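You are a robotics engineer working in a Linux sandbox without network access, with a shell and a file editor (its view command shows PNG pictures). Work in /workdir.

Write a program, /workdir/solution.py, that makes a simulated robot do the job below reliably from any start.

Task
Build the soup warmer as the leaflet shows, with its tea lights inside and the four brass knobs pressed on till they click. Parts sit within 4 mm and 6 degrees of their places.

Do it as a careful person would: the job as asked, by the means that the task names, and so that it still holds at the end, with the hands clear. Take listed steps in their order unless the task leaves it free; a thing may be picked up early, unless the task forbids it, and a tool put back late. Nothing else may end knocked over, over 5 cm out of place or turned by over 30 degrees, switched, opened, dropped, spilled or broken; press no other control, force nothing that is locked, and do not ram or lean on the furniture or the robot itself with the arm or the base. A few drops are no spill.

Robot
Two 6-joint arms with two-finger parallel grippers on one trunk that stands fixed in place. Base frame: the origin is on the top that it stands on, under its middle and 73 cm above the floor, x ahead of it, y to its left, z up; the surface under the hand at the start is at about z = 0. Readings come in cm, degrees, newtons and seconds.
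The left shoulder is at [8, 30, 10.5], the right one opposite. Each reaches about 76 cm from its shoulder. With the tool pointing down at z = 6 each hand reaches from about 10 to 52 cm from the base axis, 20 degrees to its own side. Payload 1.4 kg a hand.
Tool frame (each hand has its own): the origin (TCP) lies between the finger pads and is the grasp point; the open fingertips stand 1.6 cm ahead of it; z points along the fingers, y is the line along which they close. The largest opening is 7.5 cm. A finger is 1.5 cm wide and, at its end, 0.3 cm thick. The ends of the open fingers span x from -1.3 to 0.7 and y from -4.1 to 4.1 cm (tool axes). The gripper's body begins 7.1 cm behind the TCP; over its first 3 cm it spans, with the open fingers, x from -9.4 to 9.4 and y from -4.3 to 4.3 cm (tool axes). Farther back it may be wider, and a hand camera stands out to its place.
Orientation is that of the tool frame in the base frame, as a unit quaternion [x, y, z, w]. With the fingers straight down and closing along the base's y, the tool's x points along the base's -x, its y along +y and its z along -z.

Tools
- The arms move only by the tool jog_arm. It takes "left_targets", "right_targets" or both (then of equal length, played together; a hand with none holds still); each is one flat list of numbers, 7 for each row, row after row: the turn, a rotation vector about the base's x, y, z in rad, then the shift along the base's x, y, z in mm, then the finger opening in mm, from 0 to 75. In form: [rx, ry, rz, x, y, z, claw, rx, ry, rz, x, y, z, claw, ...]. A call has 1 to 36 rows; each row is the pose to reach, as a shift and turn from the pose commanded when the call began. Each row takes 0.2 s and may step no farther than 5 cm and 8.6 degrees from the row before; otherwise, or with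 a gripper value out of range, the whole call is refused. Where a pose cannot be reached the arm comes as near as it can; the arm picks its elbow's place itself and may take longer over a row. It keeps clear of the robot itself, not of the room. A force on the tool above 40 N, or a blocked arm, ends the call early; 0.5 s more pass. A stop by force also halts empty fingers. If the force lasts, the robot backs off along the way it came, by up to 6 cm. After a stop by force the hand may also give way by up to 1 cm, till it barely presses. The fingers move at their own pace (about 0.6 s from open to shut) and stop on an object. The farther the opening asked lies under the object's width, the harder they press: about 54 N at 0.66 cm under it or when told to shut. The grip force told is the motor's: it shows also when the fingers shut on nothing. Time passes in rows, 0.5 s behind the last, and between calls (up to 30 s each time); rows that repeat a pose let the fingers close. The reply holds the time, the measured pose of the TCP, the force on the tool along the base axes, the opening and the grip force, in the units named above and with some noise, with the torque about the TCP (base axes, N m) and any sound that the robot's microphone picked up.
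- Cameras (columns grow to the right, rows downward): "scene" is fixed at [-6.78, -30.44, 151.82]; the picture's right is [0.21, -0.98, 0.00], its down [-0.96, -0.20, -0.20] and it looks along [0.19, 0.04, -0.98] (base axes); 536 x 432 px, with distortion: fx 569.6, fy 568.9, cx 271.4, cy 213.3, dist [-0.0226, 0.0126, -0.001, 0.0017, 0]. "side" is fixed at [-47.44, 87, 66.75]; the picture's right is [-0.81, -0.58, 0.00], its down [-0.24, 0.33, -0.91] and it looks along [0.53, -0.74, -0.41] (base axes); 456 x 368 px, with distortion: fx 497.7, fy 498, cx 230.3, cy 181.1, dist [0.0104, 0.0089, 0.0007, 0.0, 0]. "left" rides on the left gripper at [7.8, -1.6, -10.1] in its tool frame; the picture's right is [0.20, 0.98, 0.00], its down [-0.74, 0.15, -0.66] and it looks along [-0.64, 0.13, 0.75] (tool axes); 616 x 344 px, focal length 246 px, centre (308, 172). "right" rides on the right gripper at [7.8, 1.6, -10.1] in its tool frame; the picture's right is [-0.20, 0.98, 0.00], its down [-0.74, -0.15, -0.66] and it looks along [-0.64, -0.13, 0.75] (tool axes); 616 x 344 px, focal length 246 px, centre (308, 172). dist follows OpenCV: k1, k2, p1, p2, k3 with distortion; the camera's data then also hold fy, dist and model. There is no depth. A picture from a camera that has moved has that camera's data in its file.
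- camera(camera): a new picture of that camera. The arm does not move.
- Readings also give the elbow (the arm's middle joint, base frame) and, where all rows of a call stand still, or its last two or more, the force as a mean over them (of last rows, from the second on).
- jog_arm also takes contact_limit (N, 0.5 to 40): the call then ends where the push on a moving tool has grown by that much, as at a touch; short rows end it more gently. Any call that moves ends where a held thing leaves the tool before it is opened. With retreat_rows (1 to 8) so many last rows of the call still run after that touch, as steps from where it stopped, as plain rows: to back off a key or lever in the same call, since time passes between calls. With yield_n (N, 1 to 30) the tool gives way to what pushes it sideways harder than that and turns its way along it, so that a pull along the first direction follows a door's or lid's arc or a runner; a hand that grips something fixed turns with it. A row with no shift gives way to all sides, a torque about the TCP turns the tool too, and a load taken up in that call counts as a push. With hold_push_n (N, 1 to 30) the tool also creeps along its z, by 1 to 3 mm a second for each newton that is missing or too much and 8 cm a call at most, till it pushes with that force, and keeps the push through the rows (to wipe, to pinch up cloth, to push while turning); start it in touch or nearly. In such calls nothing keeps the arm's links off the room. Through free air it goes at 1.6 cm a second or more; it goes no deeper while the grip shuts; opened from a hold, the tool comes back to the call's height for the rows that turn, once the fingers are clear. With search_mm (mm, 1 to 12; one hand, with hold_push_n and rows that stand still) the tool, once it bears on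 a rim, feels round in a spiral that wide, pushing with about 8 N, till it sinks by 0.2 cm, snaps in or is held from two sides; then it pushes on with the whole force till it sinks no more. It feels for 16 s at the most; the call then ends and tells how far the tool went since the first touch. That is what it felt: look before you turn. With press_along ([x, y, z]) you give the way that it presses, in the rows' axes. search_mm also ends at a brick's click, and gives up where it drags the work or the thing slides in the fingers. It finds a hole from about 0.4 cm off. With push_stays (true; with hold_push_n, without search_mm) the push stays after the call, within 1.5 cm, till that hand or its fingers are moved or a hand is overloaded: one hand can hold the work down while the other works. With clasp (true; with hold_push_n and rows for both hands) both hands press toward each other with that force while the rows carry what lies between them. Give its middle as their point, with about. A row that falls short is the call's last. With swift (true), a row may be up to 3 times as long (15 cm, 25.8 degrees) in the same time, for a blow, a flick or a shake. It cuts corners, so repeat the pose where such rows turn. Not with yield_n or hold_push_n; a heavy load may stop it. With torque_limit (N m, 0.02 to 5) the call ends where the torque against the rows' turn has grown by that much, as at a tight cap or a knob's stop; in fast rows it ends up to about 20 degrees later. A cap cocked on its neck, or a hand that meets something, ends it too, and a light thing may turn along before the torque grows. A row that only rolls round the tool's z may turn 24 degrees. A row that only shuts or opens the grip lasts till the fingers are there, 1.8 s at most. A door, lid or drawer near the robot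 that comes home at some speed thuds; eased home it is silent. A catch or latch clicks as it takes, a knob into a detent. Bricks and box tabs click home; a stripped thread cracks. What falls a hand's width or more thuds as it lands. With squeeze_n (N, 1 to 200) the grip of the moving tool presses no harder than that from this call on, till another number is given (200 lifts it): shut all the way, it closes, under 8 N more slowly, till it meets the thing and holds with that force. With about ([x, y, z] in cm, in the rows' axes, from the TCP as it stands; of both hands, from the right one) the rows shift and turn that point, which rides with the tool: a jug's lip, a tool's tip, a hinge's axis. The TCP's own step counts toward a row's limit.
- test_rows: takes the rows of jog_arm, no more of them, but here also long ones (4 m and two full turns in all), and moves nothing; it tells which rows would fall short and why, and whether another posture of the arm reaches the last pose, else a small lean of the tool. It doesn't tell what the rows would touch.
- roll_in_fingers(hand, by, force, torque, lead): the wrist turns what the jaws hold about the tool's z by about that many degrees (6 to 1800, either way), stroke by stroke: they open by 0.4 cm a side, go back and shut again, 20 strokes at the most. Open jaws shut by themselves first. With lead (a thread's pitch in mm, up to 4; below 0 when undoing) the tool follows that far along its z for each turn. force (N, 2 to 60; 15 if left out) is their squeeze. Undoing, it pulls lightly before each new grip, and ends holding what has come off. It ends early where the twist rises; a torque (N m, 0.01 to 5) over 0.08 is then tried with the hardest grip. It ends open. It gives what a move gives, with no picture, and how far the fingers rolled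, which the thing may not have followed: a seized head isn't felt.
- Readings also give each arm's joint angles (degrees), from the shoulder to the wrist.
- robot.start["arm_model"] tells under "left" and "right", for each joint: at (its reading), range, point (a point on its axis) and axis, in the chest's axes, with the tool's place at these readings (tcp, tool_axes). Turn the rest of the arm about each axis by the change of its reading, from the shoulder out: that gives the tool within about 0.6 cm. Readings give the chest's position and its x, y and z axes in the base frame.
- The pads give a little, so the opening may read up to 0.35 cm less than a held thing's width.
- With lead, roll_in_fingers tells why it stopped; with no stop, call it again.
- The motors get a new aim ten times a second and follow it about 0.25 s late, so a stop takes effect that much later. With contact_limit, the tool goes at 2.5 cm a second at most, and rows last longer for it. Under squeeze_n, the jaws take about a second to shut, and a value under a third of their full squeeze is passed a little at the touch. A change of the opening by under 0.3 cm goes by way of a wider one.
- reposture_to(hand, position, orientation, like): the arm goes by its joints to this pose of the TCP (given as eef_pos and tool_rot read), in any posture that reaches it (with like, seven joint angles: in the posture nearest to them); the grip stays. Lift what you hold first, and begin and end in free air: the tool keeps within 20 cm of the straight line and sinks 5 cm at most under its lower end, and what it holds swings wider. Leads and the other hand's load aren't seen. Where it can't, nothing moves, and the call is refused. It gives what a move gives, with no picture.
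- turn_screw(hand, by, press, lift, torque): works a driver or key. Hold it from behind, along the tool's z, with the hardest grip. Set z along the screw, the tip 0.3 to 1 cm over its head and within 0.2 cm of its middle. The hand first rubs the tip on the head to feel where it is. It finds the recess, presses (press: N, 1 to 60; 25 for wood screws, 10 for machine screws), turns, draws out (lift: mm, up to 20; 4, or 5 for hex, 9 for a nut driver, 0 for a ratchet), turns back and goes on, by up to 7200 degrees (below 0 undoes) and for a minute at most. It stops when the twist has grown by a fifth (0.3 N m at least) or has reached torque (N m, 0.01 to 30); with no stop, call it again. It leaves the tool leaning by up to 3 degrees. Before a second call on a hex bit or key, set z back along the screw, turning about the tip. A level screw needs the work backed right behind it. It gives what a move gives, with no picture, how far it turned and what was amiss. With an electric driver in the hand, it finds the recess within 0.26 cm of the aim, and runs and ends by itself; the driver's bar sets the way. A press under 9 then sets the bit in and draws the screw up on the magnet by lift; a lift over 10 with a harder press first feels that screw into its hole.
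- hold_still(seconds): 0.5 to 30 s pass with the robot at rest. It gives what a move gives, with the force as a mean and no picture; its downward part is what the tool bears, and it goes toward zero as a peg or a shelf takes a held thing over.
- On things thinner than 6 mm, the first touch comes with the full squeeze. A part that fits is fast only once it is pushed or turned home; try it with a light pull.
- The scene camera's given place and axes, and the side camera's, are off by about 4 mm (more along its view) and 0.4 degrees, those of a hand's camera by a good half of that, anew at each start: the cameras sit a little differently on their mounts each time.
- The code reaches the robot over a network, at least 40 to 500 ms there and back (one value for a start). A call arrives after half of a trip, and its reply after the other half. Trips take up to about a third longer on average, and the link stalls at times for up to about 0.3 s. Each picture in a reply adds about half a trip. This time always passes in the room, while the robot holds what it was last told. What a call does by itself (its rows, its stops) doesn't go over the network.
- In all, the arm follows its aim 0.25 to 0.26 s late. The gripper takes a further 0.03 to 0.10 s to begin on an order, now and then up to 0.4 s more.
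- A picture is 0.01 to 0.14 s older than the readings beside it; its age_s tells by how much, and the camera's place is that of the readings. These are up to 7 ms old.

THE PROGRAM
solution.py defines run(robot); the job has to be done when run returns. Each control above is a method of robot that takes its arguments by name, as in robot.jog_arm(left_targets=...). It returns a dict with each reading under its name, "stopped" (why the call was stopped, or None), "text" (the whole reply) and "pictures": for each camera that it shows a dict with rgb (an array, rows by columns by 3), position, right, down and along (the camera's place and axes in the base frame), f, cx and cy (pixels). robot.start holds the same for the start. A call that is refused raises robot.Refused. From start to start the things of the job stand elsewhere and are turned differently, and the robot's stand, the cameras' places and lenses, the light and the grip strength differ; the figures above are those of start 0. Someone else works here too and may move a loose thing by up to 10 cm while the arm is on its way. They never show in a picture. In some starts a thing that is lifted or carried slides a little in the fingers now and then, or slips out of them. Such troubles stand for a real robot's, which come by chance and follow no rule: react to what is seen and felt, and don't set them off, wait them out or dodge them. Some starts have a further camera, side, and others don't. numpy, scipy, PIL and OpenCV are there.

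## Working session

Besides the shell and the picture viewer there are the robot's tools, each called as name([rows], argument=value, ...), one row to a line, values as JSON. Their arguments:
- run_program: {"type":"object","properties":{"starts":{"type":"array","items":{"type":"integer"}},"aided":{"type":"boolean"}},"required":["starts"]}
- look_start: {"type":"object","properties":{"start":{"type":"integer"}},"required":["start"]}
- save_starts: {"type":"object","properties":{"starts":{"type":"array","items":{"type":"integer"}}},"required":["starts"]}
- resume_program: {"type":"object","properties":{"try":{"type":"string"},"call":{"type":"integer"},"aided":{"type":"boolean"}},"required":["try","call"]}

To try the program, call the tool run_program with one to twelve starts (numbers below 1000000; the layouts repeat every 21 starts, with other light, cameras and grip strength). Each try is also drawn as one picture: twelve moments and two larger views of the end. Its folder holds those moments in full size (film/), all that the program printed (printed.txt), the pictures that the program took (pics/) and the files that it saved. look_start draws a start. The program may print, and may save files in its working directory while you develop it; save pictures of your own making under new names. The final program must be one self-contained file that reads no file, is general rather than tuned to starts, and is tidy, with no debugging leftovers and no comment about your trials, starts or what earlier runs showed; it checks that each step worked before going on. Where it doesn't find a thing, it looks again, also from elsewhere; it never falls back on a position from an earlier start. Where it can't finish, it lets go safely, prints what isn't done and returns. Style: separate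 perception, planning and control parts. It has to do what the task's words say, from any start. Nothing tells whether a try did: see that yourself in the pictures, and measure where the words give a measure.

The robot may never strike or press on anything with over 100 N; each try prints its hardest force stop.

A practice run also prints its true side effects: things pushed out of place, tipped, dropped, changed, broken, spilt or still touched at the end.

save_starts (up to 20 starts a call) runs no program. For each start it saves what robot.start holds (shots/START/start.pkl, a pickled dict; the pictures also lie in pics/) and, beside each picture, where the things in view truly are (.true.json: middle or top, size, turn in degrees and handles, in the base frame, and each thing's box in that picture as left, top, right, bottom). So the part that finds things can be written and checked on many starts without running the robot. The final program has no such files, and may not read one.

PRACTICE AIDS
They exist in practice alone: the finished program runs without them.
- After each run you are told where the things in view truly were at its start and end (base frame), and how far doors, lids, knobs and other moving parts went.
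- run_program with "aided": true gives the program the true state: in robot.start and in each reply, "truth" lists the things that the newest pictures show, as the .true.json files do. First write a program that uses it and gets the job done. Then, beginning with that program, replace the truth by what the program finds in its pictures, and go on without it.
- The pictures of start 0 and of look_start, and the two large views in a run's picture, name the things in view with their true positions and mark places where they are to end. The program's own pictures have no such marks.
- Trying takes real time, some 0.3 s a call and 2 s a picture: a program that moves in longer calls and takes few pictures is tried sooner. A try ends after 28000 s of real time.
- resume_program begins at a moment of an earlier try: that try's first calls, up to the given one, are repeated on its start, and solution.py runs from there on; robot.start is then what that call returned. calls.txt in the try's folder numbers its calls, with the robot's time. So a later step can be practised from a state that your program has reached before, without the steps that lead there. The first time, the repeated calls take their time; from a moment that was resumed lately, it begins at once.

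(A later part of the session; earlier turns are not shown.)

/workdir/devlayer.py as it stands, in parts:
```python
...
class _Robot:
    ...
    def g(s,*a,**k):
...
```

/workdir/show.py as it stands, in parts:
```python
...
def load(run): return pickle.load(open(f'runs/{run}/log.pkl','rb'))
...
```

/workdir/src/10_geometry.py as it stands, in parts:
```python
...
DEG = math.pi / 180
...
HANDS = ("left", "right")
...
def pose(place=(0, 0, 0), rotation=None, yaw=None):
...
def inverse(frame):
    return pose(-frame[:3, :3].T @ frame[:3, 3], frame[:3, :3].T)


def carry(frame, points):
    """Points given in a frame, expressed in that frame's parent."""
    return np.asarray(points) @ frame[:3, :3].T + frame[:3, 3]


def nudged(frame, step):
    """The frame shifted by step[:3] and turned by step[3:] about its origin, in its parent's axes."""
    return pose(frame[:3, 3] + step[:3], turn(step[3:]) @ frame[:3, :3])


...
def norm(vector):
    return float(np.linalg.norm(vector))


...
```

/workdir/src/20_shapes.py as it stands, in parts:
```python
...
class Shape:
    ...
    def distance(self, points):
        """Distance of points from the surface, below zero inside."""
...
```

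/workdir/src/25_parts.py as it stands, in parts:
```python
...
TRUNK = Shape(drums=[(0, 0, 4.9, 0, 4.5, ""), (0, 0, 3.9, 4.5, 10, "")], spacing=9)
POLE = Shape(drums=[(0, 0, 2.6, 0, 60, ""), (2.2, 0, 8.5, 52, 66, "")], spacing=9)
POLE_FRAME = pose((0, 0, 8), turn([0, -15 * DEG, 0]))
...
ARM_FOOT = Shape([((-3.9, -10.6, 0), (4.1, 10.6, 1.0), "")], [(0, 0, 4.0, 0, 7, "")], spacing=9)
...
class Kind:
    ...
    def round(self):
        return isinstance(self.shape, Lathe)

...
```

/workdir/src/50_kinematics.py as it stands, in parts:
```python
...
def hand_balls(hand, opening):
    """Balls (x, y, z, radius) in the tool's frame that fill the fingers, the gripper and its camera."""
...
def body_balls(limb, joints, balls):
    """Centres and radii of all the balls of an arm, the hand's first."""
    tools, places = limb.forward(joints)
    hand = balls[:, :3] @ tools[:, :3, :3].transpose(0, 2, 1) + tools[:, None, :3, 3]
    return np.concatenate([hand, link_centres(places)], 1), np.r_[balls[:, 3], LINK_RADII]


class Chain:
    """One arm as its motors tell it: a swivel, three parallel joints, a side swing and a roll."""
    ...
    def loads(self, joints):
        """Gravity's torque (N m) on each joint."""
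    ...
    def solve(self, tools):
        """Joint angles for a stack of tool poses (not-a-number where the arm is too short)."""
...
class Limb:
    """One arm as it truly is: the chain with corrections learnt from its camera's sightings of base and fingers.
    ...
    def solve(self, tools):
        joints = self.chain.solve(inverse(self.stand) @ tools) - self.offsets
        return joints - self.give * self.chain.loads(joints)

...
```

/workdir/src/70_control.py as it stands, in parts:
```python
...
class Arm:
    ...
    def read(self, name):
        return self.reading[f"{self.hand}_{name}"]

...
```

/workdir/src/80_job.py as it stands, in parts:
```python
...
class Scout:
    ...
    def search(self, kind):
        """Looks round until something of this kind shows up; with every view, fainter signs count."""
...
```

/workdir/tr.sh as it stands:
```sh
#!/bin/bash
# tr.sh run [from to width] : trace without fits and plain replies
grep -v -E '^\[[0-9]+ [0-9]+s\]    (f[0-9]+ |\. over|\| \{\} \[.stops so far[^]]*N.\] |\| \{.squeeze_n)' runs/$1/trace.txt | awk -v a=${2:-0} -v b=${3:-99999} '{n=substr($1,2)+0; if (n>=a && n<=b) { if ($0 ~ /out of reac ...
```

```bash
cd /workdir; cat > t_miss.py <<'E'
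import sys,glob,re,collections
R=collections.defaultdict(list)
for d in sorted(sum((glob.glob(f'runs/{p}*') for p in sys.argv[1:]),[])):
    kind=None;n=0;prev=None
    for l in open(d+'/trace.txt'):
        m=re.search(r'\] pick \w+ ([a-z ]+)\[',l)
        if m: kind=m[1]
        if re.search(r'\] seat \d',l): n=0; prev=None
        m=re.search(r'\. in \[(.*?)\] (\S+) (\S+) \[(.*?)\]',l)
        if m:
            if m[4]!=prev: n+=1
            prev=m[4]
        if re.search(r'-> .*(SEATED|NOT)$',l): R[kind].append(str(n)+('' if 'SEATED' in l else '!'))
for k,v in R.items(): print(k,sorted(collections.Counter(v).items()))
E
python3 t_miss.py 025; cat t_moved.py; python3 t_slip.py 025 | cut -c1-160 | head -20
```

```text
cup [('1', 34), ('2', 2)]
tea light [('1', 28), ('1!', 1), ('2', 6), ('4', 1), ('9!', 2)]
long tile [('1', 20), ('2', 1), ('3', 1)]
short tile [('1', 20), ('2', 2)]
grate [('1', 6), ('2', 4), ('4', 1)]
knob [('0', 1), ('0!', 1), ('1', 25), ('2', 13), ('3', 3), ('4', 1), ('5', 1), ('9!', 1)]
import pickle,glob,sys,numpy as np
for run in sorted(glob.glob(f'runs/{sys.argv[1]}*')):
    L=pickle.load(open(run+'/log.pkl','rb')); seen={}; hands=[]
    for i,(n,k,e) in enumerate(L['calls']):
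        if 'left_eef_pos' in e: hands+=[e['left_eef_pos'],e['right_eef_pos']]
        for t in e.get('truth',[]):
            c=np.array(t['centre']); old=seen.setdefault(t['name'],[])
            if all(np.linalg.norm(c-o)>1.5 for o in old):
                cnt={'candle cup':3,'tea light':3,'brass corner knob':4,'long flower tile':2,'short flower tile':2}.get(t['name'],1)
                d=np.linalg.norm(np.array(hands[-16:] or [[0,0,99]])-c,axis=1).min()
                if len(old)>=cnt and d>6.5 or (len(old)>=cnt and 'base' in t['name']): print(run[5:],i+1,t['name'],c,t['yaw'],t['tilt'],'hand',round(d,1),'nearest old',min(old,key=lambda o:np.linalg.norm(c-o)))
            old.append(c)
025_start11 17 139:candle/carry [ 0.7 -2.1 -0.1] 167:candle/carry [-1.1  2.1  0.5] 200:tea/carry [-0.7 -1.8  0. ] 238:tea/carry [-0.6 -0.8  0. ] 537:warmer/carr
025_start12 15 323:long/carry [0.3 0.  0.8] 599:brass/carry [-0.  -0.5 -0.6]
025_start13 16
025_start15 16 76:candle/carry [-0.5  1.3 -0.1] 188:tea/carry [-0.6  1.5 -0.2] 256:tea/carry [-0.7  0.4  0.1] 418:short/carry [-1.2 -0.1 -0.1] 516:warmer/carry 
025_start16 15 82:candle/carry [-1.3  0.8 -0.1] 116:candle/carry [-0.7  1.3 -0.3] 149:candle/carry [-0.   0.9 -0.1] 181:tea/carry [0.2 0.9 0. ] 274:tea/carry [-
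025_start19 17 153:candle/carry [ 0.1 -1.1  0.1] 258:tea/carry [ 1.2 -1.3  0. ] 340:long/lift [ 0.6 -0.1  2.4] 528:short/carry [ 0.1  0.2 -0.9] 603:warmer/carry
025_start2 16 409:long/carry [ 0.9 -0.3  0.3] 450:long/carry [ 0.9 -0.   0.4] 550:short/carry [ 0.2 -0.5  0.8] 816:brass/carry [ 0.3 -0.8  0.4]
025_start20 18
025_start4 18 81:candle/carry [-1.9 -0.4 -0.3] 124:candle/carry [-0.3 -1.   0.2] 200:candle/carry [-0.1  1.9 -0.5] 235:tea/carry [-0.3 -0.8  0.1] 276:tea/carry 
025_start6 52 78:candle/carry [1.  0.1 0.3] 125:candle/carry [0.8 0.9 0.3] 786:tea/carry [-0.8 -0.2 -0.2] 962:tea/carry [-0.9  0.3 -0.2] 1134:tea/carry [-0.5  0
025_start8 18 302:tea/carry [-0.2 -1.1 -0.1]
025_start9 18 77:candle/carry [0.5 1.  0. ] 146:candle/carry [0.5 2.  0. ] 218:tea/carry [ 1.9 -1.  -0.5] 287:tea/carry [-0.6  2.7  0.1] 350:long/carry [ 1.  -0
```

```bash
cd /workdir; ./tr.sh 025_start2 790 870 130 | grep -v "^\[[0-9]*\] ?" | head -40; grep -c TROUBLE runs/025_*/trace.txt | tr '\n' ' '; grep -h STOP runs/025_*/trace.txt | cut -c1-200
```

```text
[790] | {'hold_push_n': 2, 'press_along': [0, 0, -1]} [] [-4.3, -2.4, 8.1] 2.08 50.7
[792] confirm knob 0 right
[793] -> truth [38.3, -7.6, 9.4] y96.0 T0 SEATED
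[793] examine knob[19.8 -45.8 0.8]T0 right
[800] -> truth [20.1, -45.7, 1.3] y-171.0 T30 knob[19.3 -45.9 1.3]T30r+0.00
[800] pick right knob[19.3 -45.9 1.3]T30r c1.8 ->2 [37.6 11.9 9.4]T0 pitch7
[812] seat 2
[816] TROUBLE a knob cannot be seated as it is held
[816] -> truth [37.2, 12.3, 12.7] y-28.0 T1 NOT
[816] recover
[816] set_down
[824] examine knob[15. 3. 1.]T0r right
[830] -> truth [14.8, 3.4, 0.9] y0.0 T0 knob[15.1 3.1 0.8]T0r+0.27
[830] examine knob[15.1 3.1 0.8]T0r left
[840] -> truth [14.8, 3.4, 0.9] y0.0 T0 knob[15. 3.1 0.8]T0l+0.14
[840] pick left knob[15. 3.1 0.8]T0l c1.2 ->2 [38.2 12.4 9.4]T0 pitch10
[852] seat 2
runs/025_start11/trace.txt:8 runs/025_start12/trace.txt:0 runs/025_start13/trace.txt:0 runs/025_start15/trace.txt:0 runs/025_start16/trace.txt:1 runs/025_start19/trace.txt:7 runs/025_start2/trace.txt:1 runs/025_start20/trace.txt:2 runs/025_start4/trace.txt:2 runs/025_start6/trace.txt:2 runs/025_start8/trace.txt:34 runs/025_start9/trace.txt:1 [786 1301s]    | {} ['stopped in row 1 (left hand): the force on the tool passed its limit at 40 N (the readings are from after the stop); the commanded pose is now the measured one'] STOP stopped in 
[671 853s]    | {} ['stopped in row 5 (left hand): the held thing left the tool; the commanded pose is now the measured one'] STOP stopped in row 5 (left hand): the held thing left the tool; the comma
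[157 250s]    | {} ['stopped in row 4 (left hand): the held thing left the tool; the commanded pose is now the measured one'] STOP stopped in row 4 (left hand): the held thing left the tool; the comma
[303 426s]    | {} ['stopped in row 4 (left hand): the held thing left the tool; the commanded pose is now the measured one'] STOP stopped in row 4 (left hand): the held thing left the tool; the comma
[931 1155s]    | {} ['stopped in row 2 (right hand): the held thing left the tool; the commanded pose is now the measured one'] STOP stopped in row 2 (right hand): the held thing left the tool; the co
```

```bash
cd /workdir; python3 t_moved.py 025 | cut -c1-150 | head -30; for r in runs/025_*; do grep -H "held thing left" $r/trace.txt | cut -c1-50; done; grep TROUBLE runs/025_start8/trace.txt | cut -c1-70 | awk '{print $1}' | tr '\n' ' '
```

```text
025_start16 55 candle cup [27.8 59.1  1.8] 93.0 0 hand 8.3 nearest old [25.4 53.7  1.8]
025_start19 93 beech board [33.  30.5  1.1] -90.0 0 hand 29.4 nearest old [ 31.8 -29.6   1.3]
025_start2 100 candle cup [28.1 21.8  1.8] -52.0 0 hand 10.5 nearest old [19.1 22.5  1.8]
025_start20 12 beech board [ 33.  -50.5   1.3] -90.0 0 hand 21.6 nearest old [33.  10.5  1.1]
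025_start4 99 candle cup [29.3 25.2  1.8] 43.0 0 hand 8.3 nearest old [25.1 29.4  1.8]
runs/025_start12/trace.txt:[671 853s]    | {} ['st
runs/025_start16/trace.txt:[157 250s]    | {} ['st
runs/025_start16/trace.txt:[303 426s]    | {} ['st
runs/025_start19/trace.txt:[931 1155s]    | {} ['s
runs/025_start19/trace.txt:[931 1155s]   TROUBLE t
[735 [736 [737 [738 [739 [740 [741 [742 [743 [744 [745 [746 [747 [748 [749 [750 [751 [752 [753 [754 [755 [756 [757 [758 [758 [759 [759 [760 [829 [830 [831 [832 [833 [834 
```

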